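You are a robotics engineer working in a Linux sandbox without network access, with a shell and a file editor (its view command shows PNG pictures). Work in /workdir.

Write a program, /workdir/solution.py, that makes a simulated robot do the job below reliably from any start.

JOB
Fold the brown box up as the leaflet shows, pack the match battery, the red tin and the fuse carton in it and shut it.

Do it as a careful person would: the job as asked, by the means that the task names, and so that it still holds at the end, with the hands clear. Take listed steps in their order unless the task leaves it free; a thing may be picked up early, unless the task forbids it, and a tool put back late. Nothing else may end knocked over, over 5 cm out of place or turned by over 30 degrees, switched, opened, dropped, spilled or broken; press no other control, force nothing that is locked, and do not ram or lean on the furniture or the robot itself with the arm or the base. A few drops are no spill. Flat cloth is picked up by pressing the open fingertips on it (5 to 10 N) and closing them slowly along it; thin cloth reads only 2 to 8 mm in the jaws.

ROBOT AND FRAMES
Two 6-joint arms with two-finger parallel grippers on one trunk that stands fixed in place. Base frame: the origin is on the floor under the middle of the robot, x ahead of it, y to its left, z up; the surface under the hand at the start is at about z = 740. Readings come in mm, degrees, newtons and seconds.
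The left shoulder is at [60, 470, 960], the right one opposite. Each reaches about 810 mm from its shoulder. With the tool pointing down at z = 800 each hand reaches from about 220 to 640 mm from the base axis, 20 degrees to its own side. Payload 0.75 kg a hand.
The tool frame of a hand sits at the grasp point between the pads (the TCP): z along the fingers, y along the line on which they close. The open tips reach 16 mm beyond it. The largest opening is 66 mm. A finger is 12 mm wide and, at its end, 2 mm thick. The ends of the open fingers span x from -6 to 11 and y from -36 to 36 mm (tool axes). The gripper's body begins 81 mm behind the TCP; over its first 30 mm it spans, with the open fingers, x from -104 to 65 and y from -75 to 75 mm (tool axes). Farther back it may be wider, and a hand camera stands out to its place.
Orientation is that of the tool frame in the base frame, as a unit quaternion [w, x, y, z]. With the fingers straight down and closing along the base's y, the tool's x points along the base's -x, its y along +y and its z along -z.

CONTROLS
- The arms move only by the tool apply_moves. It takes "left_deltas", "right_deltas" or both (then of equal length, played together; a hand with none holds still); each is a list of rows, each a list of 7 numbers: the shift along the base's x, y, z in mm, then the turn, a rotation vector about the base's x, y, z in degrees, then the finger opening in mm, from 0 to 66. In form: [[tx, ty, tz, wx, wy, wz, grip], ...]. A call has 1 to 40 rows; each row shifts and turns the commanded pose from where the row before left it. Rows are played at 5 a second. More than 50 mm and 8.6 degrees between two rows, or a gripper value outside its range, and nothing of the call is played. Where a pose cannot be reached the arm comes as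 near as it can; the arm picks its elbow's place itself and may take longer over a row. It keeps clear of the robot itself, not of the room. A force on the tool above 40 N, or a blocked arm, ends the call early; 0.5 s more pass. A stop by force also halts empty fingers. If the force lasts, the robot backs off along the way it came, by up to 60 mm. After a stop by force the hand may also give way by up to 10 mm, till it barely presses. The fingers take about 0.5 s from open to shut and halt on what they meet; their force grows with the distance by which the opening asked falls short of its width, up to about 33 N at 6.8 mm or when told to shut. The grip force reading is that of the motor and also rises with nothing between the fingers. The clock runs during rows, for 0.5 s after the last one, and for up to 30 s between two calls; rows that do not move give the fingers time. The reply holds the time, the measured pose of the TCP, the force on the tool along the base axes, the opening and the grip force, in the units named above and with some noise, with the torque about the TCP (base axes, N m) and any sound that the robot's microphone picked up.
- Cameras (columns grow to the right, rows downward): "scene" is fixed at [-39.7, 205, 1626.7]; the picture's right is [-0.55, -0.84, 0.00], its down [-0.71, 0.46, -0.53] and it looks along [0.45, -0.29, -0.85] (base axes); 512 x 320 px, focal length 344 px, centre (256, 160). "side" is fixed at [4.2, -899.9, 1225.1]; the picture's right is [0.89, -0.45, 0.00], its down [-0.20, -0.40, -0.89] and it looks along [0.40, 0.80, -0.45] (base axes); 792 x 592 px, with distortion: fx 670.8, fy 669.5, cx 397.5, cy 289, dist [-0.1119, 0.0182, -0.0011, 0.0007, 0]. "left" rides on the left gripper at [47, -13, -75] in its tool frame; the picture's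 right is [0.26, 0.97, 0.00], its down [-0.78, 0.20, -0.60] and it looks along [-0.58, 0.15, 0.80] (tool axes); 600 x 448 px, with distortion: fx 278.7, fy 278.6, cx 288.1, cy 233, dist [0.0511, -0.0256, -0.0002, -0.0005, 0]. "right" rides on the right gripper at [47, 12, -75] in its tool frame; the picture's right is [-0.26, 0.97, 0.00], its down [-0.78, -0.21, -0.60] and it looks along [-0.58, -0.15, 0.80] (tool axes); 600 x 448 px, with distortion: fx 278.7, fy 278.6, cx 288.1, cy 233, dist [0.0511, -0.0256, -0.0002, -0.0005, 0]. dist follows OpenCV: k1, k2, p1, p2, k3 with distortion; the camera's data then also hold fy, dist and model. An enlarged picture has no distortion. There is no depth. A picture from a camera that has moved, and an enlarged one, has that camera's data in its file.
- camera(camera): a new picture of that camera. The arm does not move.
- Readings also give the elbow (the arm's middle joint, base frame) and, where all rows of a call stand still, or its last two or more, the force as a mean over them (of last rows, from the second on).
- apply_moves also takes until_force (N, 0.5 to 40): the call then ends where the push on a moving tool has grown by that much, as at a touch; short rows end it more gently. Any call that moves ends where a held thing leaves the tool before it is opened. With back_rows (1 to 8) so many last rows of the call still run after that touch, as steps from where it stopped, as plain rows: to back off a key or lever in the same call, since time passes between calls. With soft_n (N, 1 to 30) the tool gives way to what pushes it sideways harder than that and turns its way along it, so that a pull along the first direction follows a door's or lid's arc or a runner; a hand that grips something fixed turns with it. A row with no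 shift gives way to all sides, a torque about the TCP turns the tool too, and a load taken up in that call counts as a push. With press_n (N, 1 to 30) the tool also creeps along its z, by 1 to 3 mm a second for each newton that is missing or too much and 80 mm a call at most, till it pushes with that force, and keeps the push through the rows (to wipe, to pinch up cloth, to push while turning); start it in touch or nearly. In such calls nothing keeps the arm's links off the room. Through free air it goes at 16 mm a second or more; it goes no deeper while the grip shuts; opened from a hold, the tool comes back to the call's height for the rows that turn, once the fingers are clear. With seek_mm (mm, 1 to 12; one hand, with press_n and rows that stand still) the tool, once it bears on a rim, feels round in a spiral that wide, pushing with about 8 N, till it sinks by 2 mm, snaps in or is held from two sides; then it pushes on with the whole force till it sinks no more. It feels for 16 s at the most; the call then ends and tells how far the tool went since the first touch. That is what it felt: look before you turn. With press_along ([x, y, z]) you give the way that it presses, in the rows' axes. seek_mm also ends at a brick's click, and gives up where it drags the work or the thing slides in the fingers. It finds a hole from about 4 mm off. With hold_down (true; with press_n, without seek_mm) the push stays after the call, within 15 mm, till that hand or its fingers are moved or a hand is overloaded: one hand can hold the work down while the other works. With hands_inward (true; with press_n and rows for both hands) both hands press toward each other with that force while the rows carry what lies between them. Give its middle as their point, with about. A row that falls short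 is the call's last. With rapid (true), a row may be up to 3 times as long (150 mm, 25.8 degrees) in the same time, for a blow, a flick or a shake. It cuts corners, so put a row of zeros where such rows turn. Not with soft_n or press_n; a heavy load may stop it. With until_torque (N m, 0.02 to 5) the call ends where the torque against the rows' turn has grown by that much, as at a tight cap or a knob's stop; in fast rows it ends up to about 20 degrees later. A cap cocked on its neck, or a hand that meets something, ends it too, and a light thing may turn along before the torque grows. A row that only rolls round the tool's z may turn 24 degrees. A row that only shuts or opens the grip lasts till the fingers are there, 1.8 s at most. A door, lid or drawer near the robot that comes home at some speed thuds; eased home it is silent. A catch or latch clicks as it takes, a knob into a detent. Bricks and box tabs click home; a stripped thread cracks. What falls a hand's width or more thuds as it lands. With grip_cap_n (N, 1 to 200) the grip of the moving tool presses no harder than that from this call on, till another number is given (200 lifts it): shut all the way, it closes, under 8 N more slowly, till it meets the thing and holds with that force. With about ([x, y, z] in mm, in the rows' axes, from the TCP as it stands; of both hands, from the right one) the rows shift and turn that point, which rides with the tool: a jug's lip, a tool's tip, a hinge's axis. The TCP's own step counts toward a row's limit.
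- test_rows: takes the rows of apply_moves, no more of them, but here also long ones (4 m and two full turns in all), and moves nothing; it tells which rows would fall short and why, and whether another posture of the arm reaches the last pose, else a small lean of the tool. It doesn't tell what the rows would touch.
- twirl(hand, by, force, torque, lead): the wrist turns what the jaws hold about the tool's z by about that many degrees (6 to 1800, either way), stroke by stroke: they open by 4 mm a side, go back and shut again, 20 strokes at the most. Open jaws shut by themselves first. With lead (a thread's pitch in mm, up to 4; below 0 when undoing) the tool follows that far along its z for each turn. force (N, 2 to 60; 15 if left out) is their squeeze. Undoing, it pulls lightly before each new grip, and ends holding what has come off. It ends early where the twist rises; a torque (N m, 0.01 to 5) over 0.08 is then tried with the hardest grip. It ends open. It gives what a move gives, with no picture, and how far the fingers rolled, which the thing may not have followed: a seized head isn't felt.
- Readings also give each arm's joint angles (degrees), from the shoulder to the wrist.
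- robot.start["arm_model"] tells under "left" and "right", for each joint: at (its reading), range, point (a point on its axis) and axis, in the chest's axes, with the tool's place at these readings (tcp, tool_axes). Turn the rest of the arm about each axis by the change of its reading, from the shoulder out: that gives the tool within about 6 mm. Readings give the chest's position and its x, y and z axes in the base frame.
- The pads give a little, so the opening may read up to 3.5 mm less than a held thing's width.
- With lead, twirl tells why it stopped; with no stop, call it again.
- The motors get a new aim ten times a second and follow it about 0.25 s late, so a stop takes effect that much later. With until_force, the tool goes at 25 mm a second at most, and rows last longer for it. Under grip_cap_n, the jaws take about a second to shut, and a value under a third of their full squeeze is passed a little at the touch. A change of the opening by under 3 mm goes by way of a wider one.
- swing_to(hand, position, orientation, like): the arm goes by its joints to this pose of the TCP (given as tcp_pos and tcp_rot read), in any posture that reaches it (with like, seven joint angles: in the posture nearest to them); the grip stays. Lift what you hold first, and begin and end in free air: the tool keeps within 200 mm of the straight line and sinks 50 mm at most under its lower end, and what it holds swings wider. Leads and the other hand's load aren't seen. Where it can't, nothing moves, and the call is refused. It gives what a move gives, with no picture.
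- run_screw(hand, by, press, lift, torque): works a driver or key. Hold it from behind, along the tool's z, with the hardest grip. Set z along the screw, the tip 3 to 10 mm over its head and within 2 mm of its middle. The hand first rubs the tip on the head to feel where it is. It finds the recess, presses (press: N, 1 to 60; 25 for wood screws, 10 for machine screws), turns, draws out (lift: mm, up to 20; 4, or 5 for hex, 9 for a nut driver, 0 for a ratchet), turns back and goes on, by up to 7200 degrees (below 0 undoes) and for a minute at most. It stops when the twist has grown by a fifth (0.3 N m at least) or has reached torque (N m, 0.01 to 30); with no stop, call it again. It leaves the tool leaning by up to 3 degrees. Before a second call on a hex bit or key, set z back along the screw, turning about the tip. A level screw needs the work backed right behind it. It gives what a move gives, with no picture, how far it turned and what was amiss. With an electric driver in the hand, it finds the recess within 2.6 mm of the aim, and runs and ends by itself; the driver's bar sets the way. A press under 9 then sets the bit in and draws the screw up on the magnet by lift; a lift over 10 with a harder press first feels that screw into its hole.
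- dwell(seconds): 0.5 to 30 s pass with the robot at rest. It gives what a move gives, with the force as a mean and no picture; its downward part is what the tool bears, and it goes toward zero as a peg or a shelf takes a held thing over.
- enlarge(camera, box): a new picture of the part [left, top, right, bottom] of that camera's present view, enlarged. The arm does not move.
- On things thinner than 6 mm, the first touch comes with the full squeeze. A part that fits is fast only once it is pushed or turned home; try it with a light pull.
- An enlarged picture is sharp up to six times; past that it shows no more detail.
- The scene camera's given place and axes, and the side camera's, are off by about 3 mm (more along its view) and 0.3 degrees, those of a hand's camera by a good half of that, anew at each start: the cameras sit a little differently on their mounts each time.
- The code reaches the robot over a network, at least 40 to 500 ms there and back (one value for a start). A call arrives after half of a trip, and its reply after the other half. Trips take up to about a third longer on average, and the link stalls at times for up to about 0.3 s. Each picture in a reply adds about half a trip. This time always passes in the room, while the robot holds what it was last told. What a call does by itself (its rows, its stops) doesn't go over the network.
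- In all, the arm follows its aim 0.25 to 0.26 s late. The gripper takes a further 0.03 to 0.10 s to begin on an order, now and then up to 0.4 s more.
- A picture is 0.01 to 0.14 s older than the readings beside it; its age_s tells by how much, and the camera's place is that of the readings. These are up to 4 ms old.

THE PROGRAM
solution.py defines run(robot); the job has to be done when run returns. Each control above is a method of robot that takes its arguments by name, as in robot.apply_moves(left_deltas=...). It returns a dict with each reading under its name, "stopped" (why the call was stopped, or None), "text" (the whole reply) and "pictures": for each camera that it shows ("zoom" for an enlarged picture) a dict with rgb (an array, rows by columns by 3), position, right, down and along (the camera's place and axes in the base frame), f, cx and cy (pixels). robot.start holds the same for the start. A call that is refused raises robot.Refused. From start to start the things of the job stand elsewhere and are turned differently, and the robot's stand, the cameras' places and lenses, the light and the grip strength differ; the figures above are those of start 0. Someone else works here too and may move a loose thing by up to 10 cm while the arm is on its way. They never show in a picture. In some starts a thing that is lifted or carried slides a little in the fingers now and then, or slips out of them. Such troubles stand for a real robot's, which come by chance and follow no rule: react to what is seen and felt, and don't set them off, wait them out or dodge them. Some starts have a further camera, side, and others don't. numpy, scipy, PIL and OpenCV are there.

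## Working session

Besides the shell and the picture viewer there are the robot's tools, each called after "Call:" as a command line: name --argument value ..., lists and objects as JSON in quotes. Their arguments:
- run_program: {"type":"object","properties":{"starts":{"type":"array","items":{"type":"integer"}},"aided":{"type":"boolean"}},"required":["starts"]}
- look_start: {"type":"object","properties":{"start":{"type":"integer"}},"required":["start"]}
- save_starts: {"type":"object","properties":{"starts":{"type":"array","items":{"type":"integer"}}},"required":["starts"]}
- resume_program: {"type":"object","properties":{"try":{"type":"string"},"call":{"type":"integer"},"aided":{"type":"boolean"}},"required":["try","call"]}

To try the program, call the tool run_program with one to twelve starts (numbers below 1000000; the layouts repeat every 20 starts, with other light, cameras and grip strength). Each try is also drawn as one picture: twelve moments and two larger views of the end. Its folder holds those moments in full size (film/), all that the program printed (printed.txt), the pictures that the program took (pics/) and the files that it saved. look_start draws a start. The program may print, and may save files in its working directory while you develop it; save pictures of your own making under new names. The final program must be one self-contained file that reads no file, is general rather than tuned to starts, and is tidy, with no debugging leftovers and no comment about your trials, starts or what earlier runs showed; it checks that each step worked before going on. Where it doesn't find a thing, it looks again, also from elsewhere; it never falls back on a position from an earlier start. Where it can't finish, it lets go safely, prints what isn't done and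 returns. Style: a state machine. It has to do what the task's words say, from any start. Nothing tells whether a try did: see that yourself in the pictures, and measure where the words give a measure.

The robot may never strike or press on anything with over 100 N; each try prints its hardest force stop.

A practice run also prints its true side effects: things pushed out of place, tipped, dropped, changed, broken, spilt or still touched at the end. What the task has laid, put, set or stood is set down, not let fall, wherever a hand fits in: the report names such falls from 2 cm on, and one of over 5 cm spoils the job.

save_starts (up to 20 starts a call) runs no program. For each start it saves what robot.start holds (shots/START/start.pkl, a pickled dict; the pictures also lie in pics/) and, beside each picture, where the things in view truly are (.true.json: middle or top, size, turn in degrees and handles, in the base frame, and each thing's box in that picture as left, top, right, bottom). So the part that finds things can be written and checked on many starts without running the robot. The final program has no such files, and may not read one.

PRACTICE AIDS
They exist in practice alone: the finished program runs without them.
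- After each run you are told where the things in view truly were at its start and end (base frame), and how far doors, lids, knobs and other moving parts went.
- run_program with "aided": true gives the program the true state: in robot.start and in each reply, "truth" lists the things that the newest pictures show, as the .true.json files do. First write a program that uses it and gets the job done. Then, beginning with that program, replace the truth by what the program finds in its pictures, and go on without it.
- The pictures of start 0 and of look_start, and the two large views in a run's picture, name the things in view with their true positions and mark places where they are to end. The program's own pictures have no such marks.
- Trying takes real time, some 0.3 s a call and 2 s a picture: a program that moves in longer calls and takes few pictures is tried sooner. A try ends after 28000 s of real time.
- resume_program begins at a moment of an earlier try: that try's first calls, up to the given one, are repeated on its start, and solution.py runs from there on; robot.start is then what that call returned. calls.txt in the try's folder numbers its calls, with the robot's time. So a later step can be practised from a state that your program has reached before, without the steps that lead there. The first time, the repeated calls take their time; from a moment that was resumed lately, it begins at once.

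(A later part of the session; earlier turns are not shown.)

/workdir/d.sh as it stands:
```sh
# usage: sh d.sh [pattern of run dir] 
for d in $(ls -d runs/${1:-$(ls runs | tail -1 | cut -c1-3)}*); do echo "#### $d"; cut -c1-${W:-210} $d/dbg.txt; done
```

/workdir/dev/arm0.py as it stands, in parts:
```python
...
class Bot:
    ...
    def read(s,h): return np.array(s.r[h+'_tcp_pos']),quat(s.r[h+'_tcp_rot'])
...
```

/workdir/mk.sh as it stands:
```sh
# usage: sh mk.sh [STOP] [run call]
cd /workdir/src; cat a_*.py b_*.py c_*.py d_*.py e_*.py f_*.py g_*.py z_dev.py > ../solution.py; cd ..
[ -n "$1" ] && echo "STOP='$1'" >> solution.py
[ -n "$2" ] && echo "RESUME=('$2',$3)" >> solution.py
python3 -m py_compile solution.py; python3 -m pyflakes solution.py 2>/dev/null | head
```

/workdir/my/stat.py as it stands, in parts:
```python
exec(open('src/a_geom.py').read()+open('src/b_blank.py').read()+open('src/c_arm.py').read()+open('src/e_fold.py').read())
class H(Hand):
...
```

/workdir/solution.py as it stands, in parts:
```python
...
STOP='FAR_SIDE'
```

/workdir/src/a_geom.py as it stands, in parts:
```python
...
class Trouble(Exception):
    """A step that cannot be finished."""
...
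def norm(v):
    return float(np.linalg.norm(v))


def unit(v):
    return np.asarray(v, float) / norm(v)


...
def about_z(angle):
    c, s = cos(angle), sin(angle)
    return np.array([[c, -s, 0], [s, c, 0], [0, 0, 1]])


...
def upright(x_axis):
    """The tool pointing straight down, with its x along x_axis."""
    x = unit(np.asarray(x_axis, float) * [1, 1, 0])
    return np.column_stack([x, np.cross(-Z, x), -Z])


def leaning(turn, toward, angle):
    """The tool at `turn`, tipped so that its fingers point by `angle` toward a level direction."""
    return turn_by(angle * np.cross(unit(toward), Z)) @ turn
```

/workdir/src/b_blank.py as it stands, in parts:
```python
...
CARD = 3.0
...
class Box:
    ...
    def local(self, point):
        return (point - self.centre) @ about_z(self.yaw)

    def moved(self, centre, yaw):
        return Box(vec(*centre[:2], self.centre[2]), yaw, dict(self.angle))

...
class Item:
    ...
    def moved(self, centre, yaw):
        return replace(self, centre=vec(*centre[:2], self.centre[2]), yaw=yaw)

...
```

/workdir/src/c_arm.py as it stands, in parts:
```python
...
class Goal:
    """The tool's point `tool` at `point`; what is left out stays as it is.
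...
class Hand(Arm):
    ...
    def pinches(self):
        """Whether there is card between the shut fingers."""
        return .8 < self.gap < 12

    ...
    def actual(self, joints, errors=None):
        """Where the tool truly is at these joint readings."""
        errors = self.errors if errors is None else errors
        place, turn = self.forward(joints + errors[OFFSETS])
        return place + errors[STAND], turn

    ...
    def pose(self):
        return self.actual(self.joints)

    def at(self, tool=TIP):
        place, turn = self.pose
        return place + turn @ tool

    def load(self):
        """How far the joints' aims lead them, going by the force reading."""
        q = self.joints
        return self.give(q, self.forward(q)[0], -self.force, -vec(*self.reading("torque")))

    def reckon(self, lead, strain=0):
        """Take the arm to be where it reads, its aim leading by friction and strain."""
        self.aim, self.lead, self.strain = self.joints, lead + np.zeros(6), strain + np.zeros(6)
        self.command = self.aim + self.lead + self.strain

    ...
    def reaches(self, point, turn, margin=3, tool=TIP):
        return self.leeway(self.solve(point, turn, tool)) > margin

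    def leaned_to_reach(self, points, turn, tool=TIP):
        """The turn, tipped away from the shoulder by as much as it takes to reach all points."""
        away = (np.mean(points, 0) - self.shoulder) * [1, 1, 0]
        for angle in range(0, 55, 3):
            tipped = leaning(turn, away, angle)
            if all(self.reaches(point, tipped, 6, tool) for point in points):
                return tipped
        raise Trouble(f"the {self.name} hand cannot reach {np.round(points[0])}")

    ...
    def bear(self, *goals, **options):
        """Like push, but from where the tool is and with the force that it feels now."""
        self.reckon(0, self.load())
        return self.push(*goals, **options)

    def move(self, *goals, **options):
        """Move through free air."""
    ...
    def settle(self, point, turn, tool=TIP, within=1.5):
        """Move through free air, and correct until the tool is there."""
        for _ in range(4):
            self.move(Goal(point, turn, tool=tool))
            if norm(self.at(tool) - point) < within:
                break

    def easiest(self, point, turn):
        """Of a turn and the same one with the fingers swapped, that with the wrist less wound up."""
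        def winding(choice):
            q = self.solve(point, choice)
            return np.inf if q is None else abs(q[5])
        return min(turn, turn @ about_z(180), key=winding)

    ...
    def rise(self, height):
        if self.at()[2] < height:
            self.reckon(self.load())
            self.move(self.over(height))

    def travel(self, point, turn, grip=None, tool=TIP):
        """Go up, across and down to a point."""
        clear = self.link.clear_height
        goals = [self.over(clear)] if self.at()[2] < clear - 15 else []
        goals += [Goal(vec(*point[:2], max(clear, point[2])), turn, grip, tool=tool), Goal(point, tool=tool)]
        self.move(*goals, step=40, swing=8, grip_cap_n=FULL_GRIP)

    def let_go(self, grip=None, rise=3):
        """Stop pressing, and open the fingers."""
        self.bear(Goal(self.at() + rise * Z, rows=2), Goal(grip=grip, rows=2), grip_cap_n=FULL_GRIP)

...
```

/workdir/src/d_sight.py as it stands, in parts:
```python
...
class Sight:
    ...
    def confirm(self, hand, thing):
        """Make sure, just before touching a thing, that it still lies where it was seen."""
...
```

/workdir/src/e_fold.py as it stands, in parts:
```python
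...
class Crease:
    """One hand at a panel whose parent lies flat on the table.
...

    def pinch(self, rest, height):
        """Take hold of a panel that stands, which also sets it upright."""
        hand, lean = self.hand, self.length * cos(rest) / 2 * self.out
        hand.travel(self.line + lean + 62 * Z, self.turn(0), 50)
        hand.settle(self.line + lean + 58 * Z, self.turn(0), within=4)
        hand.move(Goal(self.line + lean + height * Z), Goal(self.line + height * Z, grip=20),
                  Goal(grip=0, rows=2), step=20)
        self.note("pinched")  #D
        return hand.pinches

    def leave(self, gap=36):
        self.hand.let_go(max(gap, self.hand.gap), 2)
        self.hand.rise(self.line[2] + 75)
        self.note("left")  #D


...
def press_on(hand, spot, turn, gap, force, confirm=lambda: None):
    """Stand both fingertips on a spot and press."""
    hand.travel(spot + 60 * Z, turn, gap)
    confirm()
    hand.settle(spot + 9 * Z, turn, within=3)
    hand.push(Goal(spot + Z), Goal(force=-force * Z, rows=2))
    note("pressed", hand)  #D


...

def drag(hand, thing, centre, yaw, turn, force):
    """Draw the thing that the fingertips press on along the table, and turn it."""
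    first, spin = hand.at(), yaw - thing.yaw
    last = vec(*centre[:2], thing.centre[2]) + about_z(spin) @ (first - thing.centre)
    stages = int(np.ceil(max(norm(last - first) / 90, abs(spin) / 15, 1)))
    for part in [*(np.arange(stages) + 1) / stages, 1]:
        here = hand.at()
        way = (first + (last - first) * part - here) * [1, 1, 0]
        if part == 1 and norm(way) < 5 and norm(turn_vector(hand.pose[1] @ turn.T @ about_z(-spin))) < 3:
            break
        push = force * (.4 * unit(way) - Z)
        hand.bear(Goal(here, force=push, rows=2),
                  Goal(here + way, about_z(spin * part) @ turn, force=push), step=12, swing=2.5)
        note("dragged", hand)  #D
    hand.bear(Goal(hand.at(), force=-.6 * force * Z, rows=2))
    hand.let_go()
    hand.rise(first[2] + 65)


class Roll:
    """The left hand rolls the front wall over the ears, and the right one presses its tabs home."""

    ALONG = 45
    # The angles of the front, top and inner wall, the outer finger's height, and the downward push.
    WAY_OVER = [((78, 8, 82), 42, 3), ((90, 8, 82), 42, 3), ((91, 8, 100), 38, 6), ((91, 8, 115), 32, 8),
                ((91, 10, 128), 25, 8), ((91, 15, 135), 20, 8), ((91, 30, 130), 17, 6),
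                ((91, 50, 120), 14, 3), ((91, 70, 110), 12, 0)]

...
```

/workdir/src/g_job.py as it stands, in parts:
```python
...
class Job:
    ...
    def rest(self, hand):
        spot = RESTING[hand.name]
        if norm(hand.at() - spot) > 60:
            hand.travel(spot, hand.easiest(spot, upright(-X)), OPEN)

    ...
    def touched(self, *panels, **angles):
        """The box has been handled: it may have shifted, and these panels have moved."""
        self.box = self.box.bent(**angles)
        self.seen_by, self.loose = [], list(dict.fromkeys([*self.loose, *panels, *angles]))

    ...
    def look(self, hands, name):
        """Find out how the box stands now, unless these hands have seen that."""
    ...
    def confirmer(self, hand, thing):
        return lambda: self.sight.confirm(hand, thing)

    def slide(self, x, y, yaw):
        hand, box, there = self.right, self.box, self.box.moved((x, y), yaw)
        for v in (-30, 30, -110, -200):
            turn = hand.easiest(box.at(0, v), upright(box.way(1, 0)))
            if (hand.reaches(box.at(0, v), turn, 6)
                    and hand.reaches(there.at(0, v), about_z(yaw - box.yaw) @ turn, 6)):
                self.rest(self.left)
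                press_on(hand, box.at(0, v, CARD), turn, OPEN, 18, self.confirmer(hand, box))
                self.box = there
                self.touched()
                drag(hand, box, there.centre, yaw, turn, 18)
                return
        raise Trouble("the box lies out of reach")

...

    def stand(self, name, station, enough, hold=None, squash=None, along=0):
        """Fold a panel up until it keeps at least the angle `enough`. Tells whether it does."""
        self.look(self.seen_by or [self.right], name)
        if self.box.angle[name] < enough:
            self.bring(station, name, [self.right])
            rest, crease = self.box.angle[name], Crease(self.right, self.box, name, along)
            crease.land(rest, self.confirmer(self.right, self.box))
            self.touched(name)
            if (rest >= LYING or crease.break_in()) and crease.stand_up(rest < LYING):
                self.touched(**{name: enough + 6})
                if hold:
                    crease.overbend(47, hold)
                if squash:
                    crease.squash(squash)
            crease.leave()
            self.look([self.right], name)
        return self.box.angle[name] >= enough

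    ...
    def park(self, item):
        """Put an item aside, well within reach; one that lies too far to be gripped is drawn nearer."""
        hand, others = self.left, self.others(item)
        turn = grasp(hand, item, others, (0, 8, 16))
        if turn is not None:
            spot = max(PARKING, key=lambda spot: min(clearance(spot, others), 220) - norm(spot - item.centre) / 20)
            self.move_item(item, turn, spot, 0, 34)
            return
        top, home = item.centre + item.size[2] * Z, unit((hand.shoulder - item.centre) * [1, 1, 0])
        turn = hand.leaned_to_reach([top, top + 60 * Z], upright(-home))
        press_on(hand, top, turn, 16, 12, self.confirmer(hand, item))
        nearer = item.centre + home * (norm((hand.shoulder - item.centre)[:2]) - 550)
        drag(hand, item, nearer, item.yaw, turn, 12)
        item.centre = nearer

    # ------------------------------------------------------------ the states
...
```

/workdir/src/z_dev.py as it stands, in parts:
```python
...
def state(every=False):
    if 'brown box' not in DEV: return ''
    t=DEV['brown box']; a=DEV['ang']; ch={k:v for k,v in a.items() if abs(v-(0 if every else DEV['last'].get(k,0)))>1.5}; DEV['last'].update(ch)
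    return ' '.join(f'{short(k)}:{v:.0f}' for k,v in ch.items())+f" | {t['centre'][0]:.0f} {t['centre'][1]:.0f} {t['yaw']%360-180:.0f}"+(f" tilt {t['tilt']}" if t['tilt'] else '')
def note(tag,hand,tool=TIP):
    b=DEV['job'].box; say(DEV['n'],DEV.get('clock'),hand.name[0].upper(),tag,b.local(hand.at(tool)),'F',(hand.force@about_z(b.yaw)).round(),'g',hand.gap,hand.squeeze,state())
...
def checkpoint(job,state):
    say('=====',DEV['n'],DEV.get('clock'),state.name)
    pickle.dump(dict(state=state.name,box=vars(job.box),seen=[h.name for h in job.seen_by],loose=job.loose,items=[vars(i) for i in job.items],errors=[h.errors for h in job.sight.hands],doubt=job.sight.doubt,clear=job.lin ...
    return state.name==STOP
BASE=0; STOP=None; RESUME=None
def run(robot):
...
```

```bash
cd /workdir && python3 - <<'E'
import re
def sub(f,a,b):
    s=open(f).read(); assert s.count(a)==1,(f,a,s.count(a)); open(f,'w').write(s.replace(a,b))
f='src/e_fold.py'
s=open(f).read()
a=s.index('def drag('); b=s.index('class Roll')
s=s[:a]+'''def drag(hand, shift, force):
    """Draw the thing that the fingertips press on along the table."""
    first, turn = hand.at(), hand.actual(hand.aim)[1]
    stages = int(np.ceil(norm(shift) / 70))
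    for part in [*(np.arange(stages) + 1) / stages, 1]:
        here = hand.at()
        way = (first + shift * part - here) * [1, 1, 0]
        if norm(way) > 5:
            push = force * (.4 * unit(way) - Z)
            hand.bear(Goal(here, force=push, rows=2), Goal(here + way, turn, force=push),
                      step=10, friction=True)
            note("dragged", hand)  #D
    hand.bear(Goal(hand.at(), force=-.6 * force * Z, rows=2))
    hand.let_go()
    hand.rise(first[2] + 65)


def haul(hand, box, there):
    """Draw the box along the table by the wall that the hand pinches."""
    goal = Goal(there.at(*box.local(hand.at())), about_z(there.yaw - box.yaw) @ hand.pose[1])
    hand.reckon(hand.load())
    hand.move(goal, step=16, swing=3)
    note("hauled", hand)  #D


'''+s[b:]
open(f,'w').write(s)
sub(f,"    hand.travel(spot + 60 * Z, turn, gap)\n    confirm()\n    hand.settle(spot + 9 * Z, turn, within=3)",
 "    hand.travel(spot + 30 * Z - 35 * turn[:, 2], turn, gap)\n    confirm()\n    hand.settle(spot + 12 * Z, turn, within=3)")
sub('src/c_arm.py',"            tipped = leaning(turn, away, angle)\n","            tipped = self.easiest(points[0], leaning(turn, away, angle))\n")
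f='src/g_job.py'
s=open(f).read()
a=s.index('    def slide('); b=s.index('    def stand(')
s=s[:a]+'''    def slide(self, there):
        """Move the box by a side wall that stands, or else by pressing on it."""
        hand, box = self.right, self.box
        self.rest(self.left)
        for name in self.walls:
            for along in (0, 40, -40):
                creases = [Crease(hand, place, name, along) for place in (box, there)]
                if all(crease.line[0] > 250 and hand.reaches(crease.line + up * Z, crease.straight, 6)
                       for crease in creases for up in (0, 65)):
                    held = creases[0].pinch(box.angle[name], 14, self.confirmer(hand, box))
                    self.touched(name)
                    if held:
                        self.box = there
                        haul(hand, box, there)
                    creases[1].leave()
                    return
        for v in (-30, 30, -110, -200):
            spot, shift = box.at(0, v, CARD), there.centre - box.centre
            turn = hand.easiest(spot, upright(box.way(1, 0)))
            if hand.reaches(spot, turn, 6) and hand.reaches(spot + shift, turn, 6):
                press_on(hand, spot, turn, 30, 16, self.confirmer(hand, box))
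                self.box = box.moved(there.centre, box.yaw)
                self.touched()
                drag(hand, shift, 16)
                return
        raise Trouble("the box lies out of reach")

    @property
    def walls(self):
        """The side walls that stand."""
        return [name for name in ("near side", "far side") if self.box.angle[name] > 55]

    def bring(self, station, name, hands):
        """Have the box stand at a station, seen by these hands. The flat blank keeps its turn."""
        self.look(self.seen_by or hands, name)
        for slack in (1, 1.5, 2):
            x, y, yaw = station
            there = (self.box.moved((x, y), yaw) if self.walls
                     else self.box.moved((x, np.clip(self.box.centre[1], y - 100, y)), self.box.yaw))
            if norm(self.box.centre - there.centre) < 14 * slack and abs(self.box.yaw - there.yaw) < 5 * slack:
                self.look(hands, name)
                return
            self.look([self.right], name)
            self.slide(there)
            self.look(hands, name)
        raise Trouble("the box does not slide")

'''+s[b:]
open(f,'w').write(s)
sub(f,'''        turn = hand.leaned_to_reach([top, top + 60 * Z], upright(-home))
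        press_on(hand, top, turn, 16, 12, self.confirmer(hand, item))
        nearer = item.centre + home * (norm((hand.shoulder - item.centre)[:2]) - 550)
        drag(hand, item, nearer, item.yaw, turn, 12)
        item.centre = nearer
''','''        turn = hand.leaned_to_reach([top, top + 30 * Z], upright(home))
        shift = home * max(30, norm((hand.shoulder - item.centre)[:2]) - 550)
        press_on(hand, top + 4 * Z, turn, 16, 12, self.confirmer(hand, item))
        item.centre = item.centre + shift
        drag(hand, shift, 12)
''')
sub('src/e_fold.py','''    def pinch(self, rest, height):''','''    def pinch(self, rest, height, confirm=lambda: None):''')
sub('src/e_fold.py','''        hand.travel(self.line + lean + 62 * Z, self.turn(0), 50)
''','''        hand.travel(self.line + lean + 70 * Z, self.turn(0), 50)
        confirm()
''')
f='src/z_dev.py'
sub(f,"    return state.name==STOP","    DEV.setdefault('tries',Counter())[state.name]+=1\n    return state.name==STOP or (CAP and DEV['tries'][state.name]>{'MAKE_ROOM':7,'PACK':8}.get(state.name,CAP))")
sub(f,"BASE=0; STOP=None;","BASE=0; CAP=3; STOP=None;")
E
sh mk.sh FRONT
```

```text
(no output)
```

Call:
run_program --starts '[9,13]' --aided true

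```text
start 9: the program ran to its end; ended at 277 s after 178 calls; force stops 1, the hardest at 40 N; side effects: none; picture: runs/068_start9/film.png
truly, at the start (base frame, mm): brown box middle [422.0, -148.0, 741.0], turned 149.0 degrees; match battery middle [602.0, 150.0, 749.0], turned 8.0 degrees; brown box inside top [421.0, -149.0, 743.0], turned 149.0 degrees; red tin middle [600.0, 40.0, 751.0], turned 56.0 degrees; fuse carton middle [468.0, 115.0, 750.0], turned -58.0 degrees; brown box right back ear middle [256.0, -179.0, 741.0], turned to 0.0 degrees (shut 90.0, open 0.0); brown box back wall middle [364.0, -244.0, 741.0], turned to -0.0 degrees (shut 90.0, open 0.0); brown box right side middle [313.0, -83.0, 741.0], turned to 0.0 degrees (shut 90.0, open 0.0); brown box right lid wing middle [208.0, -279.0, 741.0], turned to 0.0 degrees (shut 90.0, open 0.0); brown box right front ear middle [371.0, 14.0, 741.0], turned to -0.0 degrees (shut 90.0, open 0.0); brown box lid middle [309.0, -336.0, 741.0], turned to 0.0 degrees (shut 90.0, open 0.0); brown box left back ear middle [474.0, -309.0, 741.0], turned to 0.0 degrees (shut 90.0, open 0.0); brown box front wall middle [480.0, -52.0, 741.0], turned to -0.0 degrees (shut 90.0, open 0.0); brown box left side middle [531.0, -213.0, 741.0], turned to 0.0 degrees (shut 90.0, open 0.0); brown box left lid wing middle [408.0, -399.0, 741.0], turned to 0.0 degrees (shut 90.0, open 0.0); brown box wall top middle [495.0, -27.0, 741.0], turned to -0.0 degrees (shut 90.0, open 0.0)
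truly, at the end (base frame, mm): brown box middle [378.0, -223.0, 742.0], turned -179.0 degrees; match battery middle [602.0, 150.0, 749.0], turned 8.0 degrees; brown box inside top [378.0, -225.0, 743.0], turned -179.0 degrees; red tin middle [600.0, 40.0, 751.0], turned 56.0 degrees; fuse carton middle [379.0, 272.0, 750.0], turned -1.0 degrees; brown box right side middle [251.0, -226.0, 742.0], turned to 0.0 degrees (shut 90.0, open 0.0); brown box right back ear middle [253.0, -337.0, 742.0], turned to 1.1 degrees (shut 90.0, open 0.0); brown box right front ear middle [249.0, -113.0, 742.0], turned to 0.8 degrees (shut 90.0, open 0.0); brown box back wall middle [380.0, -336.0, 742.0], turned to -0.0 degrees (shut 90.0, open 0.0); brown box front wall middle [376.0, -111.0, 742.0], turned to 0.1 degrees (shut 90.0, open 0.0); brown box left side middle [484.0, -222.0, 767.0], turned to 79.4 degrees (shut 90.0, open 0.0); brown box wall top middle [376.0, -82.0, 742.0], turned to 0.0 degrees (shut 90.0, open 0.0); brown box inner wall middle [375.0, -54.0, 742.0], turned to 0.0 degrees (shut 90.0, open 0.0); brown box left back ear middle [487.0, -333.0, 766.0], turned to -1.3 degrees (shut 90.0, open 0.0); brown box left front ear middle [483.0, -109.0, 766.0], turned to -1.2 degrees (shut 90.0, open 0.0); brown box right lid wing middle [265.0, -448.0, 742.0], turned to 0.1 degrees (shut 90.0, open 0.0)
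truly, parts that move: brown box right back ear turns from 90 (shut) to 0 (open) degrees: 0 at the start, 0 to 1.1 on the way, 1.1 at the end; brown box back wall turns from 90 (shut) to 0 (open) degrees: -0 at the start, -1.6 to 1.3 on the way, -0 at the end; brown box right side turns from 90 (shut) to 0 (open) degrees: 0 at the start, 0 to 1.4 on the way, 0 at the end; brown box right lid wing turns from 90 (shut) to 0 (open) degrees: 0 at the start, 0 to 0.1 on the way, 0.1 at the end; brown box right front ear turns from 90 (shut) to 0 (open) degrees: -0 at the start, -0 to 1.2 on the way, 0.8 at the end; brown box lid turns from 90 (shut) to 0 (open) degrees: 0 at the start, -0.7 to 0.1 on the way, 0 at the end; brown box left back ear turns from 90 (shut) to 0 (open) degrees: 0 at the start, -13.1 to 0.5 on the way, -1.3 at the end; brown box front wall turns from 90 (shut) to 0 (open) degrees: -0 at the start, -0.1 to 1 on the way, 0.1 at the end

start 13: the program ran to its end; ended at 345 s after 218 calls; force stops 2, the hardest at 40 N; side effects: none; picture: runs/068_start13/film.png
truly, at the start (base frame, mm): brown box middle [311.0, -270.0, 741.0], turned -180.0 degrees; match battery middle [381.0, 145.0, 749.0], turned 28.0 degrees; brown box inside top [311.0, -272.0, 743.0], turned -180.0 degrees; red tin middle [346.0, 19.0, 751.0], turned -180.0 degrees; fuse carton middle [515.0, -48.0, 750.0], turned 100.0 degrees; brown box left back ear middle [438.0, -382.0, 741.0], turned to 0.0 degrees (shut 90.0, open 0.0); brown box left side middle [438.0, -270.0, 741.0], turned to 0.0 degrees (shut 90.0, open 0.0); brown box back wall middle [311.0, -383.0, 741.0], turned to -0.0 degrees (shut 90.0, open 0.0); brown box inner wall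 middle [310.0, -101.0, 741.0], turned to -0.0 degrees (shut 90.0, open 0.0); brown box left lid wing middle [428.0, -493.0, 741.0], turned to 0.0 degrees (shut 90.0, open 0.0); brown box wall top middle [310.0, -129.0, 741.0], turned to -0.0 degrees (shut 90.0, open 0.0); leaflet middle [700.0, -315.0, 873.0], turned -83.0 degrees; brown box left front ear middle [438.0, -157.0, 741.0], turned to -0.0 degrees (shut 90.0, open 0.0); brown box lid middle [312.0, -490.0, 741.0], turned to 0.0 degrees (shut 90.0, open 0.0); brown box front wall middle [311.0, -158.0, 741.0], turned to -0.0 degrees (shut 90.0, open 0.0); brown box right front ear middle [184.0, -158.0, 741.0], turned to -0.0 degrees (shut 90.0, open 0.0)
truly, at the end (base frame, mm): brown box middle [374.0, -232.0, 741.0], turned -180.0 degrees; match battery middle [373.0, 268.0, 749.0], turned 90.0 degrees; brown box inside top [374.0, -233.0, 743.0], turned -180.0 degrees; red tin middle [530.0, 263.0, 751.0], turned -180.0 degrees; fuse carton middle [266.0, 266.0, 750.0], turned 179.0 degrees; brown box right side middle [247.0, -232.0, 741.0], turned to -0.0 degrees (shut 90.0, open 0.0); brown box right back ear middle [247.0, -344.0, 742.0], turned to 0.3 degrees (shut 90.0, open 0.0); brown box right front ear middle [246.0, -120.0, 742.0], turned to 0.8 degrees (shut 90.0, open 0.0); brown box back wall middle [374.0, -344.0, 741.0], turned to -0.0 degrees (shut 90.0, open 0.0); brown box front wall middle [374.0, -119.0, 742.0], turned to 0.1 degrees (shut 90.0, open 0.0); brown box left side middle [480.0, -231.0, 767.0], turned to 80.1 degrees (shut 90.0, open 0.0); brown box wall top middle [373.0, -91.0, 742.0], turned to 0.2 degrees (shut 90.0, open 0.0); brown box left back ear middle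 [481.0, -343.0, 767.0], turned to -1.1 degrees (shut 90.0, open 0.0); brown box inner wall middle [373.0, -62.0, 742.0], turned to 0.1 degrees (shut 90.0, open 0.0); brown box left front ear middle [480.0, -119.0, 767.0], turned to -1.1 degrees (shut 90.0, open 0.0); brown box right lid wing middle [258.0, -455.0, 742.0], turned to 0.6 degrees (shut 90.0, open 0.0)
truly, parts that move: brown box left back ear turns from 90 (shut) to 0 (open) degrees: 0 at the start, -13.7 to 0.3 on the way, -1.1 at the end; brown box left side turns from 90 (shut) to 0 (open) degrees: 0 at the start, 0 to 143.2 on the way, 80.1 at the end; brown box back wall turns from 90 (shut) to 0 (open) degrees: -0 at the start, -0.2 to 0.2 on the way, -0 at the end; brown box inner wall turns from 90 (shut) to 0 (open) degrees: -0 at the start, -0 to 0.1 on the way, 0.1 at the end; brown box left lid wing turns from 90 (shut) to 0 (open) degrees: 0 at the start, 0 to 0.1 on the way, 0.1 at the end; brown box wall top turns from 90 (shut) to 0 (open) degrees: -0 at the start, -0.1 to 0.2 on the way, 0.2 at the end; brown box left front ear turns from 90 (shut) to 0 (open) degrees: -0 at the start, -13.6 to 0.1 on the way, -1.1 at the end; brown box lid turns from 90 (shut) to 0 (open) degrees: 0 at the start, -0.1 to 0.2 on the way, 0 at the end
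```

```bash
cd /workdir; sed -i 's/cut -c1-${W:-210} $d\/dbg.txt/grep -v "agree\\|^  [LR] \\[" $d\/dbg.txt | sed -n "\/===.*${2:-}\/,\\$p" | cut -c1-${W:-170}/' d.sh; cat d.sh; sh d.sh 068_start9
```

```text
# usage: sh d.sh [pattern of run dir] 
for d in $(ls -d runs/${1:-$(ls runs | tail -1 | cut -c1-3)}*); do echo "#### $d"; grep -v "agree\|^  [LR] \[" $d/dbg.txt | sed -n "/===.*${2:-}/,\$p" | cut -c1-${W:-170}; done
#### runs/068_start9
===== 0 0.0 FIND
36 69.0 LOOK 1  | 418.0 -153.2 -31.4   TRUE  | 422 -148 -31
===== 36 69.0 MAKE_ROOM
40 79.8 R pressed [ -0.5 -32.5   3.5] F [-1. -5. 10.] g 30.0 0.1  | 422 -148 -31
41 81.8 R dragged [24.6  7.6  3.8] F [ 4.  9. 14.] g 30.5 2.1  | 383 -173 -31
42 83.8 R dragged [ -3.8 -32.9   3.8] F [4. 7. 7.] g 29.6 0.0  | 343 -189 -30
49 91.5 LOOK 2  | 338.3 -193.9 -30.6   TRUE  | 342 -189 -30
scan match battery 0.53 [606. 146. 740.] 90.0
scan red tin 0.50 [602.  34. 740.] 0.0
scan fuse carton 0.61 [466. 114. 740.] 120.0
58 SPOT 3 fuse carton 0.94 [469. 111. 740.] -58 TRUE [468.0, 115.0, 750.0] -58.0 0
   glance 0.98 [0. 0. 0.]
62 113.5 L around [-45.7 330.1   2.2] F [-13.   3.   6.] g 61.7 0.0  | 342 -189 -30
63 115.7 L gripped [-44.7 331.1   2. ] F [-6.  2.  4.] g 41.2 19.9  | 342 -189 -30
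67 121.8 L set [-201.   417.4    2.7] F [ 2. -0.  2.] g 41.2 19.2  | 342 -189 -30
===== 69 124.3 MAKE_ROOM
===== 69 124.3 FAR_SIDE
75 131.0   table in [-9.   3.5] out [58.7 -2.6] phi -5 F [-1. -1.  9.] g 65.9 0.1  | 342 -189 -30
77 133.4   landed in [-9.   0.3] out [58.9  0.2] phi -0 F [ 0.  0. 10.] g 65.9 0.1  | 342 -189 -30
78 134.7   bite in [-2.1  0.1] out [49.2 -2.3] phi -3 F [-4. -4.  9.] g 49.4 4.3  | 342 -189 -30
79 135.5   roll in [-2.3 -0.2] out [49.2 -3. ] phi -3 F [ 6.  3. 19.] g 49.5 4.1  | 342 -189 -30
80 136.3   roll in [-1.9 -0.6] out [49.  -2.2] phi -2 F [ 5.  4. 29.] g 48.9 12.4  | 342 -189 -30
81 138.1   roll in [-2.  -0.4] out [48.5  4.8] phi 6 F [ 6. -1. 30.] g 48.8 16.2 fs:9 | 342 -189 -30
82 141.0   roll in [-2.1 -0.1] out [44.6 18.9] phi 22 F [ 6.  0. 23.] g 48.4 18.0 fs:25 | 342 -189 -30
83 143.7   roll in [-2.8  0. ] out [29.5 37.8] phi 49 F [ 5.  1. 20.] g 47.7 19.0 fs:52 | 342 -189 -30
84 145.2   spread in [-3.7 -0. ] out [32.9 43.9] phi 50 F [-1. -0. 14.] g 55.2 0.1 fs:22 | 342 -189 -30
85 148.0   roll in [-3.8  0.3] out [54.8  0.3] phi -0 F [-1. -2. 15.] g 56.6 0.1  | 342 -189 -30
86 149.2   spread in [-1.6  0.4] out [45.4  0.4] phi 0 F [ 7.  6. 16.] g 45.0 18.6  | 343 -189 -30
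87 152.7   roll in [-2.2  0.8] out [27.3 33.9] phi 48 F [ 2.  2. 15.] g 42.3 14.0 fs:72 | 343 -189 -30
88 153.7   spread in [-2.9  0. ] out [34.8 43.4] phi 49 F [ 0. -0. 14.] g 55.5 0.1 fs:33 | 343 -189 -30
89 156.6   roll in [-2.9  0.3] out [56.1 -0.1] phi -0 F [-1. -2. 12.] g 57.0 0.1  | 343 -189 -30
90 157.8   spread in [-0.2  0.2] out [34.  -0.1] phi -0 F [ 5.  3. 19.] g 32.2 3.6 fs:47 | 345 -190 -30
91 159.3   spread in [5.7 0.3] out [9.7 0.2] phi -0 F [ 3.  4. 10.] g 2.0 33.1 fs:88 | 352 -191 -31
92 160.3   pinch in [5.8 0.2] out [9.5 0.2] phi -0 F [2. 4. 9.] g 1.7 33.4  | 352 -191 -31
94 163.2   deep in [10.2  5.3] out [14.4  5.3] phi 0 F [ 1. -0. -4.] g 2.2 33.3  | 357 -192 -31 tilt 1
96 167.4   over in [11.8  3.8] out [14.6  6.8] phi 47 F [-1.  1.  7.] g 2.1 33.0 fs:129 | 359 -192 -31 tilt 1
97 169.9   back in [16.4  5.8] out [20.1  5.8] phi 0 F [-3. -5.  1.] g 1.7 33.2 back:-2 fs:90 | 362 -195 -31 tilt 1
100 174.2   wide in [-35.8   0.2] out [32.2  1.8] phi 1 F [-2. -4. 15.] g 66.0 0.0 back:0 fs:70 | 355 -195 -30
101 177.4   130 in [-33.7   0.4] out [-5.7 26.8] phi 43 F [ 4.  2. 14.] g 36.5 0.2 fs:129 | 356 -196 -30
102 180.2   squashed in [-25.7   5.1] out [-10.6  17.8] phi 40 F [ 2.  0. 25.] g 17.7 8.5 fbe:-13 fs:143 ffe:-13 | 355 -196 -30
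   >> 103 stopped in row 2 (right hand): the force on the tool passed its limit at 40 N (the readings are from after the stop); the commanded pose is now the measured one
103 181.1   back in [-28.3   1.2] out [-6.  20.1] phi 40 F [1. 2. 3.] g 27.2 2.0 fbe:-2 fs:136 ffe:-2 | 355 -196 -30
105 183.9   left in [-29.7  56.8] out [-0.9 81.3] phi 40 F [-0. -0. -4.] g 35.8 0.1 fs:80 | 338 -185 -28
110 190.6 LOOK 4 fs:80 | 333.6 -189.3 -28.8   TRUE fs:80 | 338 -185 -28
===== 110 190.6 NEAR_SIDE
114 198.1   pinched in [-3.2 15.2] out [ 0.8 15.2] phi 0 F [4. 5. 0.] g 2.0 32.9 fs:90 | 338 -185 -28
115 200.7 R hauled [104.3   1.   20.2] F [-7. -3.  2.] g 2.0 32.7  | 387 -222 0 tilt 1
117 203.4   left in [-25.7  64.7] out [12.  63.3] phi -2 F [ 1.  0. -4.] g 35.7 0.2 fs:80 | 386 -223 0
121 208.4 LOOK 5 fs:80 | 381.2 -227.6 -0.7   TRUE fs:80 | 386 -223 0
   >> 124 right hand out of reach, approached as far as the arm can: row 2 (row 2: the arm would meet the robot's body; short by 6.0 mm and 0.0 degrees)
   >> 125 right hand out of reach, approached as far as the arm can: row 1 (row 1: the arm would meet the robot's body; short by 12.0 mm and 1.0 degrees)
   >> 126 right hand out of reach, approached as far as the arm can: row 1 (row 1: the arm would meet the robot's body; short by 10.0 mm and 1.0 degrees)
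   >> 127 right hand out of reach, approached as far as the arm can: row 1 (row 1: the arm would meet the robot's body; short by 8.0 mm and 0.0 degrees)
   >> 128 right hand out of reach, approached as far as the arm can: row 1 (row 1: the arm would meet the robot's body; short by 13.0 mm and 1.0 degrees)
128 216.5   table in [-10.   15.6] out [57.5  9.3] phi -5 F [ 0. -0.  3.] g 65.8 0.0  | 386 -223 0
130 218.9   landed in [-7.1  0.6] out [60.4  1.1] phi 0 F [ 4.  6. 22.] g 65.5 0.1  | 386 -223 0
131 220.4   bite in [-2.   0.7] out [48.3  6.9] phi 7 F [-0.  1. 11.] g 48.7 0.5  | 381 -222 0
132 221.2   roll in [-2.1  0.5] out [47.8  6.5] phi 7 F [ 0. -1. 21.] g 48.3 0.2  | 381 -222 0
133 222.5   roll in [-0.1  0.7] out [37.2  6.1] phi 8 F [-0. -3. 19.] g 35.7 0.0  | 379 -222 1
134 224.4   roll in [-0.1  0.6] out [35.4 10.6] phi 16 F [ 6. -1. 22.] g 34.9 0.1  | 379 -222 1
136 227.0   left in [-2.2 68.6] out [34.3 79.5] phi 17 F [ 0.  1. -4.] g 36.1 0.1  | 379 -222 1
140 231.8 LOOK 6 fs:79 ns:3 | 374.6 -227.2 0.2   TRUE fs:80 | 379 -222 1
===== 140 231.8 NEAR_SIDE
   >> 143 right hand out of reach, approached as far as the arm can: row 2 (row 2: the arm would meet the robot's body; short by 6.0 mm and 0.0 degrees)
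   >> 144 right hand out of reach, approached as far as the arm can: row 1 (row 1: the arm would meet the robot's body; short by 10.0 mm and 1.0 degrees)
   >> 145 right hand out of reach, approached as far as the arm can: row 1 (row 1: the arm would meet the robot's body; short by 10.0 mm and 0.0 degrees)
   >> 146 right hand out of reach, approached as far as the arm can: row 1 (row 1: the arm would meet the robot's body; short by 9.0 mm and 1.0 degrees)
   >> 147 right hand out of reach, approached as far as the arm can: row 1 (row 1: the arm would meet the robot's body; short by 12.0 mm and 1.0 degrees)
147 240.2   table in [-9.7 14.8] out [58.   8.8] phi -5 F [-1.  0.  3.] g 66.0 0.1  | 379 -222 1
   >> 148 right hand out of reach, approached as far as the arm can: row 1 (row 1: the arm would meet the robot's body; short by 7.0 mm and 2.0 degrees)
149 242.0   landed in [-3.6  8.7] out [64.4  9.7] phi 1 F [3. 3. 1.] g 66.0 0.0  | 379 -222 1
150 243.2   bite in [4.1 9. ] out [53.7  9.4] phi 1 F [-0. -1.  0.] g 47.6 0.0  | 379 -222 1
   >> 151 right hand out of reach, approached as far as the arm can: row 1 (row 1: the arm would meet the robot's body; short by 5.0 mm and 0.0 degrees)
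151 244.0   roll in [5.9 5.6] out [55.5  5.8] phi 0 F [ 1. -2.  3.] g 47.6 0.0  | 379 -222 1
   >> 152 right hand out of reach, approached as far as the arm can: row 1 (row 1: the arm would meet the robot's body; short by 9.0 mm and 2.0 degrees)
152 245.3   roll in [11.8  4.9] out [49.9  5.2] phi 0 F [0. 0. 2.] g 36.1 0.1  | 379 -222 1
153 247.2   roll in [13.8  0.9] out [50.8  6.7] phi 9 F [ 4.  2. 11.] g 35.5 0.0  | 379 -222 1
155 249.8   left in [16.6 70. ] out [54.2 76.7] phi 10 F [ 0. -1. -4.] g 36.2 0.1  | 379 -223 1
159 254.6 LOOK 7 fs:80 ns:2 | 374.5 -227.6 0.3   TRUE fs:80 | 379 -223 1
===== 159 254.6 NEAR_SIDE
   >> 162 right hand out of reach, approached as far as the arm can: row 2 (row 2: the arm would meet the robot's body; short by 8.0 mm and 0.0 degrees)
   >> 163 right hand out of reach, approached as far as the arm can: row 1 (row 1: the arm would meet the robot's body; short by 11.0 mm and 1.0 degrees)
   >> 164 right hand out of reach, approached as far as the arm can: row 1 (row 1: the arm would meet the robot's body; short by 8.0 mm and 1.0 degrees)
   >> 165 right hand out of reach, approached as far as the arm can: row 1 (row 1: the arm would meet the robot's body; short by 8.0 mm and 0.0 degrees)
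   >> 166 right hand out of reach, approached as far as the arm can: row 1 (row 1: the arm would meet the robot's body; short by 13.0 mm and 0.0 degrees)
166 262.6   table in [-11.   14.1] out [56.9  8.3] phi -5 F [0. 1. 0.] g 66.1 0.0  | 379 -223 1
   >> 167 right hand out of reach, approached as far as the arm can: row 1 (row 1: the arm would meet the robot's body; short by 6.0 mm and 2.0 degrees)
168 264.5   landed in [-2.8  8.9] out [65.3 10. ] phi 1 F [3. 3. 2.] g 66.1 0.1  | 379 -223 1
169 265.8   bite in [3.5 9.6] out [53.4  9.7] phi 0 F [-3. -4. -1.] g 47.9 0.0  | 379 -223 1
   >> 170 right hand out of reach, approached as far as the arm can: row 1 (row 1: the arm would meet the robot's body; short by 4.0 mm and 0.0 degrees)
170 266.6   roll in [4.4 7.6] out [54.2  7. ] phi -1 F [-2. -1.  2.] g 47.9 0.0  | 379 -223 1
   >> 171 right hand out of reach, approached as far as the arm can: row 1 (row 1: the arm would meet the robot's body; short by 4.0 mm and 1.0 degrees)
171 268.0   roll in [11.4  6.1] out [49.3  5.9] phi -0 F [-0.  1.  2.] g 35.9 0.0  | 379 -223 1
172 269.8   roll in [11.8  0.7] out [48.9  6.2] phi 8 F [ 6.  2. 11.] g 35.5 0.1  | 379 -223 1
174 272.4   left in [10.3 72.4] out [47.6 78.3] phi 9 F [-0.  0. -4.] g 35.7 0.1  | 378 -223 1
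178 277.3 LOOK 8 fs:79 ns:3 | 373.9 -228.6 0.5   TRUE fs:79 | 378 -223 1
===== 178 277.3 NEAR_SIDE
```

```bash
cd /workdir && sh d.sh 068_start13 | sed -n '14,200p'
```

```text
   glance 0.91 [ 0. -2.  0.]
62 110.5 L around [ 56.4 415.3   4.6] F [-5.  4.  2.] g 54.1 0.0  | 328 -270 1
63 112.5 L gripped [ 57.8 414.5   4.3] F [-6.  5.  2.] g 33.7 20.7  | 328 -270 1
67 119.1 L set [ 51.1 538.1   4.2] F [-4.  3. 12.] g 33.7 21.0  | 328 -270 1
===== 69 121.5 MAKE_ROOM
71 SPOT 4 red tin 0.77 [349.  21. 740.] 0 TRUE [346.0, 19.0, 751.0] 0.0 0
   glance 0.89 [0. 0. 0.]
75 128.6 L around [ 18.6 291.5   4.5] F [ 2. -2.  3.] g 66.1 0.0  | 328 -270 1
76 130.4 L gripped [ 18.7 291.4   3.6] F [ 2. -2.  7.] g 48.5 21.7  | 328 -270 1
81 137.9 L set [206.6 533.2   6.1] F [-1. -0.  2.] g 48.5 21.6  | 328 -270 1
===== 83 140.4 MAKE_ROOM
85 SPOT 5 fuse carton 0.83 [517. -43. 740.] -81 TRUE [515.0, -48.0, 750.0] -80.0 0
   glance 0.89 [ 2. -4.  0.]
91 153.7 L pressed [186.2 224.9  26.2] F [ 2. -3. 10.] g 16.0 0.0  | 328 -270 1
92 156.1 L dragged [140.1 276.1  26.1] F [ 8. -8.  6.] g 16.0 0.0  | 328 -270 1
93 158.4 L dragged [ 97.5 333.9  25.9] F [ 6. -7.  5.] g 16.0 0.1  | 328 -270 1
94 159.7 L dragged [ 96.4 329.2  25.9] F [-3.  7. 11.] g 16.0 0.1  | 328 -270 1
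===== 97 163.2 MAKE_ROOM
99 SPOT 6 fuse carton 0.98 [427.8  59.3 740. ] -79 TRUE [423.0, 56.0, 750.0] -80.0 0
   glance 0.79 [ 0. -2.  0.]
103 174.5 L around [ 98.2 326.8   3.7] F [-3.  3.  2.] g 61.4 0.0  | 328 -270 1
104 176.7 L gripped [ 97.9 326.9   1.4] F [ 2. -2.  3.] g 41.2 20.6  | 328 -270 1
108 183.5 L set [-57.9 537.6   2.2] F [ 3. -0.  2.] g 41.2 21.2  | 328 -270 1
===== 110 185.9 MAKE_ROOM
===== 110 185.9 FAR_SIDE
114 191.3   table in [-7.5  4.3] out [59.6 -1.2] phi -5 F [-1.  0. 17.] g 65.4 0.1  | 328 -270 1
116 193.7   landed in [-8.3  1.4] out [59.8  1.5] phi 0 F [-1. -0. 14.] g 66.1 0.1  | 328 -270 1
117 194.9   bite in [-1.1  1.8] out [50.6 -0.3] phi -2 F [-9. -4. 13.] g 49.7 5.0  | 330 -270 0
118 195.7   roll in [-1.4  1.7] out [50.3 -0.8] phi -3 F [ 1. -1. 20.] g 49.7 5.2  | 330 -270 0
119 196.5   roll in [-1.   1.4] out [50.2 -0.2] phi -2 F [11.  4. 31.] g 49.2 15.9  | 330 -270 0
120 198.3   roll in [-0.9  1.2] out [49.7  7. ] phi 7 F [ 6.  1. 28.] g 49.0 14.7 fs:9 | 330 -270 0
121 200.9   roll in [-0.9  1.2] out [45.8 20.1] phi 22 F [ 4. -0. 27.] g 48.4 19.6 fs:25 | 330 -270 0
122 203.5   roll in [-1.8  0.9] out [30.1 38.8] phi 50 F [ 1. -1. 22.] g 47.6 18.2 fs:53 | 330 -270 0
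123 205.0   spread in [-2.5  0.8] out [33.8 44.6] phi 50 F [ 2. -0. 11.] g 54.8 0.0 fs:22 | 329 -270 0
124 211.0   roll in [-1.5  1.5] out [57.6  0.3] phi -1 F [ 4.  2. 17.] g 57.1 0.9 fs:16 | 329 -270 0
125 212.2   spread in [0.8 2.4] out [47.   2.5] phi 0 F [10.  4. 14.] g 44.2 13.5 fs:18 | 330 -271 0
126 220.4   roll in [1.5 4.8] out [28.5 36.2] phi 49 F [-1.  3. 15.] g 39.4 9.6 fs:74 | 333 -271 1
127 221.6   spread in [-1.   1.1] out [36.7 44.7] phi 49 F [ 2. -1.  8.] g 55.7 0.2 fs:37 | 332 -271 1
128 227.4   roll in [-1.6  1.6] out [58.1 -0.1] phi -2 F [ 5.  3. 16.] g 57.7 1.0  | 332 -271 1
129 228.6   spread in [4.3 1.6] out [38.8  1.2] phi -1 F [ 6.  3. 13.] g 32.5 3.3 fs:46 | 336 -271 1
130 230.0   spread in [8.  1.6] out [13.2  1.6] phi -0 F [9. 4. 6.] g 3.2 9.6 fs:83 | 341 -270 0
131 230.9   pinch in [7.3 1.7] out [12.5  1.7] phi -0 F [10.  4.  6.] g 3.2 9.6  | 340 -270 0
133 233.6   deep in [7.  6.5] out [11.   6.5] phi 0 F [ 9.  3. -3.] g 2.0 26.8 fs:87 | 340 -271 1 tilt 1
135 237.7   over in [3.5 3.5] out [6.4 6.7] phi 47 F [1. 1. 8.] g 2.3 26.5 fs:129 | 338 -270 0 tilt 1
136 240.1   back in [6.4 7.5] out [10.4  7.6] phi 1 F [-6. -3.  1.] g 2.0 26.9 fs:89 | 339 -272 1 tilt 1
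139 244.2   wide in [-45.3   1.2] out [22.9  1.6] phi 0 F [-5. -3. 18.] g 66.2 0.4 fs:70 | 334 -273 1
140 247.7   130 in [-43.8   0.9] out [-16.2  27.3] phi 44 F [ 5.  3. 10.] g 36.2 0.1 fs:130 | 335 -274 1
141 250.7   squashed in [-36.7   5.2] out [-22.   17.7] phi 41 F [ 2. -2. 23.] g 17.3 7.9 fbe:-14 fs:143 ffe:-14 | 332 -276 2
   >> 142 stopped in row 8 (right hand): the force on the tool passed its limit at 40 N (the readings are from after the stop); the commanded pose is now the measured one
142 252.8   back in [-42.5   3.1] out [-0.7 27.1] phi 30 F [ 3.  2. -0.] g 46.2 0.0 fbe:-1 fs:96 ffe:-1 | 323 -277 3
144 255.4   left in [-41.8  58.5] out [-0.3 82.5] phi 30 F [ 0. -0. -4.] g 46.0 0.0 fs:80 | 315 -278 3
149 261.7 LOOK 7 fs:82 | 317.8 -276.0 3.3   TRUE fs:80 | 315 -278 3
===== 149 261.7 NEAR_SIDE
154 269.3   pinched in [-2.6 12.8] out [ 1.4 12.8] phi 0 F [ 5.  3. -1.] g 2.0 26.7 fs:89 | 316 -278 3
155 270.9 R hauled [101.2   4.   16.4] F [-8. -5.  1.] g 2.0 27.2  | 378 -229 0
157 273.7   left in [-29.4  66.3] out [ 8.7 65. ] phi -2 F [-0.  1. -4.] g 36.1 0.1 fs:80 | 376 -230 0
161 278.6 LOOK 8 fs:81 | 378.7 -227.1 -0.3   TRUE fs:80 | 376 -230 0
   >> 164 right hand out of reach, approached as far as the arm can: row 2 (row 2: the arm would meet the robot's body; short by 10.0 mm and 0.0 degrees)
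   >> 165 right hand out of reach, approached as far as the arm can: row 1 (row 1: the arm would meet the robot's body; short by 13.0 mm and 1.0 degrees)
   >> 166 right hand out of reach, approached as far as the arm can: row 1 (row 1: the arm would meet the robot's body; short by 13.0 mm and 1.0 degrees)
   >> 167 right hand out of reach, approached as far as the arm can: row 1 (row 1: the arm would meet the robot's body; short by 13.0 mm and 1.0 degrees)
   >> 168 right hand out of reach, approached as far as the arm can: row 1 (row 1: the arm would meet the robot's body; short by 16.0 mm and 0.0 degrees)
168 286.4   table in [-10.5  18.3] out [57.5 12.3] phi -5 F [-1. -2.  3.] g 66.2 0.1  | 376 -230 0
   >> 169 right hand out of reach, approached as far as the arm can: row 1 (row 1: the arm would meet the robot's body; short by 7.0 mm and 2.0 degrees)
170 288.2   landed in [-2.7 12.6] out [65.5 13.2] phi 1 F [4. 4. 1.] g 66.2 0.1  | 376 -230 0
171 289.4   bite in [ 5.1 11.9] out [54.8 12.1] phi 0 F [1. 2. 1.] g 47.7 0.1  | 376 -230 0
   >> 172 right hand out of reach, approached as far as the arm can: row 1 (row 1: the arm would meet the robot's body; short by 9.0 mm and 1.0 degrees)
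172 290.2   roll in [5.3 9.5] out [55.   9.4] phi -0 F [-0. -1.  2.] g 47.7 0.1  | 376 -230 0
   >> 173 right hand out of reach, approached as far as the arm can: row 1 (row 1: the arm would meet the robot's body; short by 10.0 mm and 2.0 degrees)
173 291.5   roll in [12.2  7.9] out [50.6  8. ] phi 0 F [-1. -3.  1.] g 36.4 0.0  | 376 -230 0
174 293.3   roll in [13.4  1.5] out [51.   7.3] phi 9 F [5. 4. 3.] g 36.1 0.1  | 377 -230 0
176 295.8   left in [14.1 70.5] out [51.9 76.7] phi 9 F [-1.  0. -5.] g 36.3 0.1  | 375 -231 0
180 300.9 LOOK 9 fs:81 ns:-0 | 377.6 -228.3 0.0   TRUE fs:80 | 375 -231 0
===== 180 300.9 NEAR_SIDE
   >> 183 right hand out of reach, approached as far as the arm can: row 2 (row 2: the arm would meet the robot's body; short by 11.0 mm and 0.0 degrees)
   >> 184 right hand out of reach, approached as far as the arm can: row 1 (row 1: the arm would meet the robot's body; short by 12.0 mm and 1.0 degrees)
   >> 185 right hand out of reach, approached as far as the arm can: row 1 (row 1: the arm would meet the robot's body; short by 13.0 mm and 1.0 degrees)
   >> 186 right hand out of reach, approached as far as the arm can: row 1 (row 1: the arm would meet the robot's body; short by 13.0 mm and 1.0 degrees)
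   >> 187 right hand out of reach, approached as far as the arm can: row 1 (row 1: the arm would meet the robot's body; short by 16.0 mm and 0.0 degrees)
187 309.0   table in [-10.2  17.9] out [57.6 12.3] phi -5 F [-1. -1.  3.] g 66.0 0.1  | 375 -231 0
   >> 188 right hand out of reach, approached as far as the arm can: row 1 (row 1: the arm would meet the robot's body; short by 7.0 mm and 2.0 degrees)
189 311.0   landed in [-4.  12.9] out [64.  13.4] phi 0 F [3. 4. 2.] g 66.0 0.1  | 375 -231 0
190 312.1   bite in [ 2.4 13. ] out [52.6 12.9] phi -0 F [-1. -1.  1.] g 48.2 0.0  | 375 -231 0
   >> 191 right hand out of reach, approached as far as the arm can: row 1 (row 1: the arm would meet the robot's body; short by 4.0 mm and 0.0 degrees)
191 312.9   roll in [ 2.2 10.8] out [52.4 10.3] phi -0 F [-2. -1.  3.] g 48.2 0.0  | 375 -231 0
   >> 192 right hand out of reach, approached as far as the arm can: row 1 (row 1: the arm would meet the robot's body; short by 9.0 mm and 2.0 degrees)
192 314.2   roll in [9.4 8.9] out [47.7  8.6] phi -0 F [-0.  0.  3.] g 36.3 0.0  | 375 -231 0
193 316.0   roll in [11.3  1.7] out [49.2  7.3] phi 8 F [4. 4. 0.] g 36.3 0.1  | 375 -231 0
195 318.6   left in [13.8 69.2] out [51.6 75.6] phi 10 F [ 1. -0. -4.] g 36.3 0.1  | 375 -231 0
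199 323.3 LOOK 10 fs:81 ns:1 | 377.4 -228.7 0.0   TRUE fs:80 | 375 -231 0
===== 199 323.3 NEAR_SIDE
   >> 202 right hand out of reach, approached as far as the arm can: row 2 (row 2: the arm would meet the robot's body; short by 10.0 mm and 0.0 degrees)
   >> 203 right hand out of reach, approached as far as the arm can: row 1 (row 1: the arm would meet the robot's body; short by 14.0 mm and 1.0 degrees)
   >> 204 right hand out of reach, approached as far as the arm can: row 1 (row 1: the arm would meet the robot's body; short by 13.0 mm and 1.0 degrees)
   >> 205 right hand out of reach, approached as far as the arm can: row 1 (row 1: the arm would meet the robot's body; short by 11.0 mm and 1.0 degrees)
   >> 206 right hand out of reach, approached as far as the arm can: row 1 (row 1: the arm would meet the robot's body; short by 14.0 mm and 0.0 degrees)
206 330.9   table in [-9.9 17.8] out [57.8 12.1] phi -5 F [-1. -2.  2.] g 66.0 0.0  | 375 -231 0
   >> 207 right hand out of reach, approached as far as the arm can: row 1 (row 1: the arm would meet the robot's body; short by 8.0 mm and 2.0 degrees)
208 332.7   landed in [-3.3 11.2] out [64.7 11.9] phi 1 F [4. 4. 2.] g 66.0 0.0  | 375 -231 0
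209 333.9   bite in [ 5.4 12. ] out [55.4 13.1] phi 1 F [2. 2. 3.] g 48.1 0.0  | 375 -231 0
210 334.7   roll in [7.7 7.4] out [57.8  8.2] phi 1 F [-1. -1.  3.] g 48.1 0.1  | 375 -231 0
   >> 211 right hand out of reach, approached as far as the arm can: row 1 (row 1: the arm would meet the robot's body; short by 10.0 mm and 2.0 degrees)
211 336.0   roll in [13.1  6.4] out [53.5  7.3] phi 1 F [-2. -2.  2.] g 38.4 0.0  | 375 -231 0
212 337.8   roll in [15.1  1.4] out [51.4  7.5] phi 10 F [5. 4. 7.] g 34.8 0.0  | 375 -231 0
214 340.4   left in [15.1 71.9] out [51.9 78.6] phi 10 F [-0.  1. -4.] g 35.4 0.1  | 374 -232 0
218 345.1 LOOK 11 fs:81 ns:0 | 376.3 -229.9 0.3   TRUE fs:80 | 374 -232 0
===== 218 345.1 NEAR_SIDE
```

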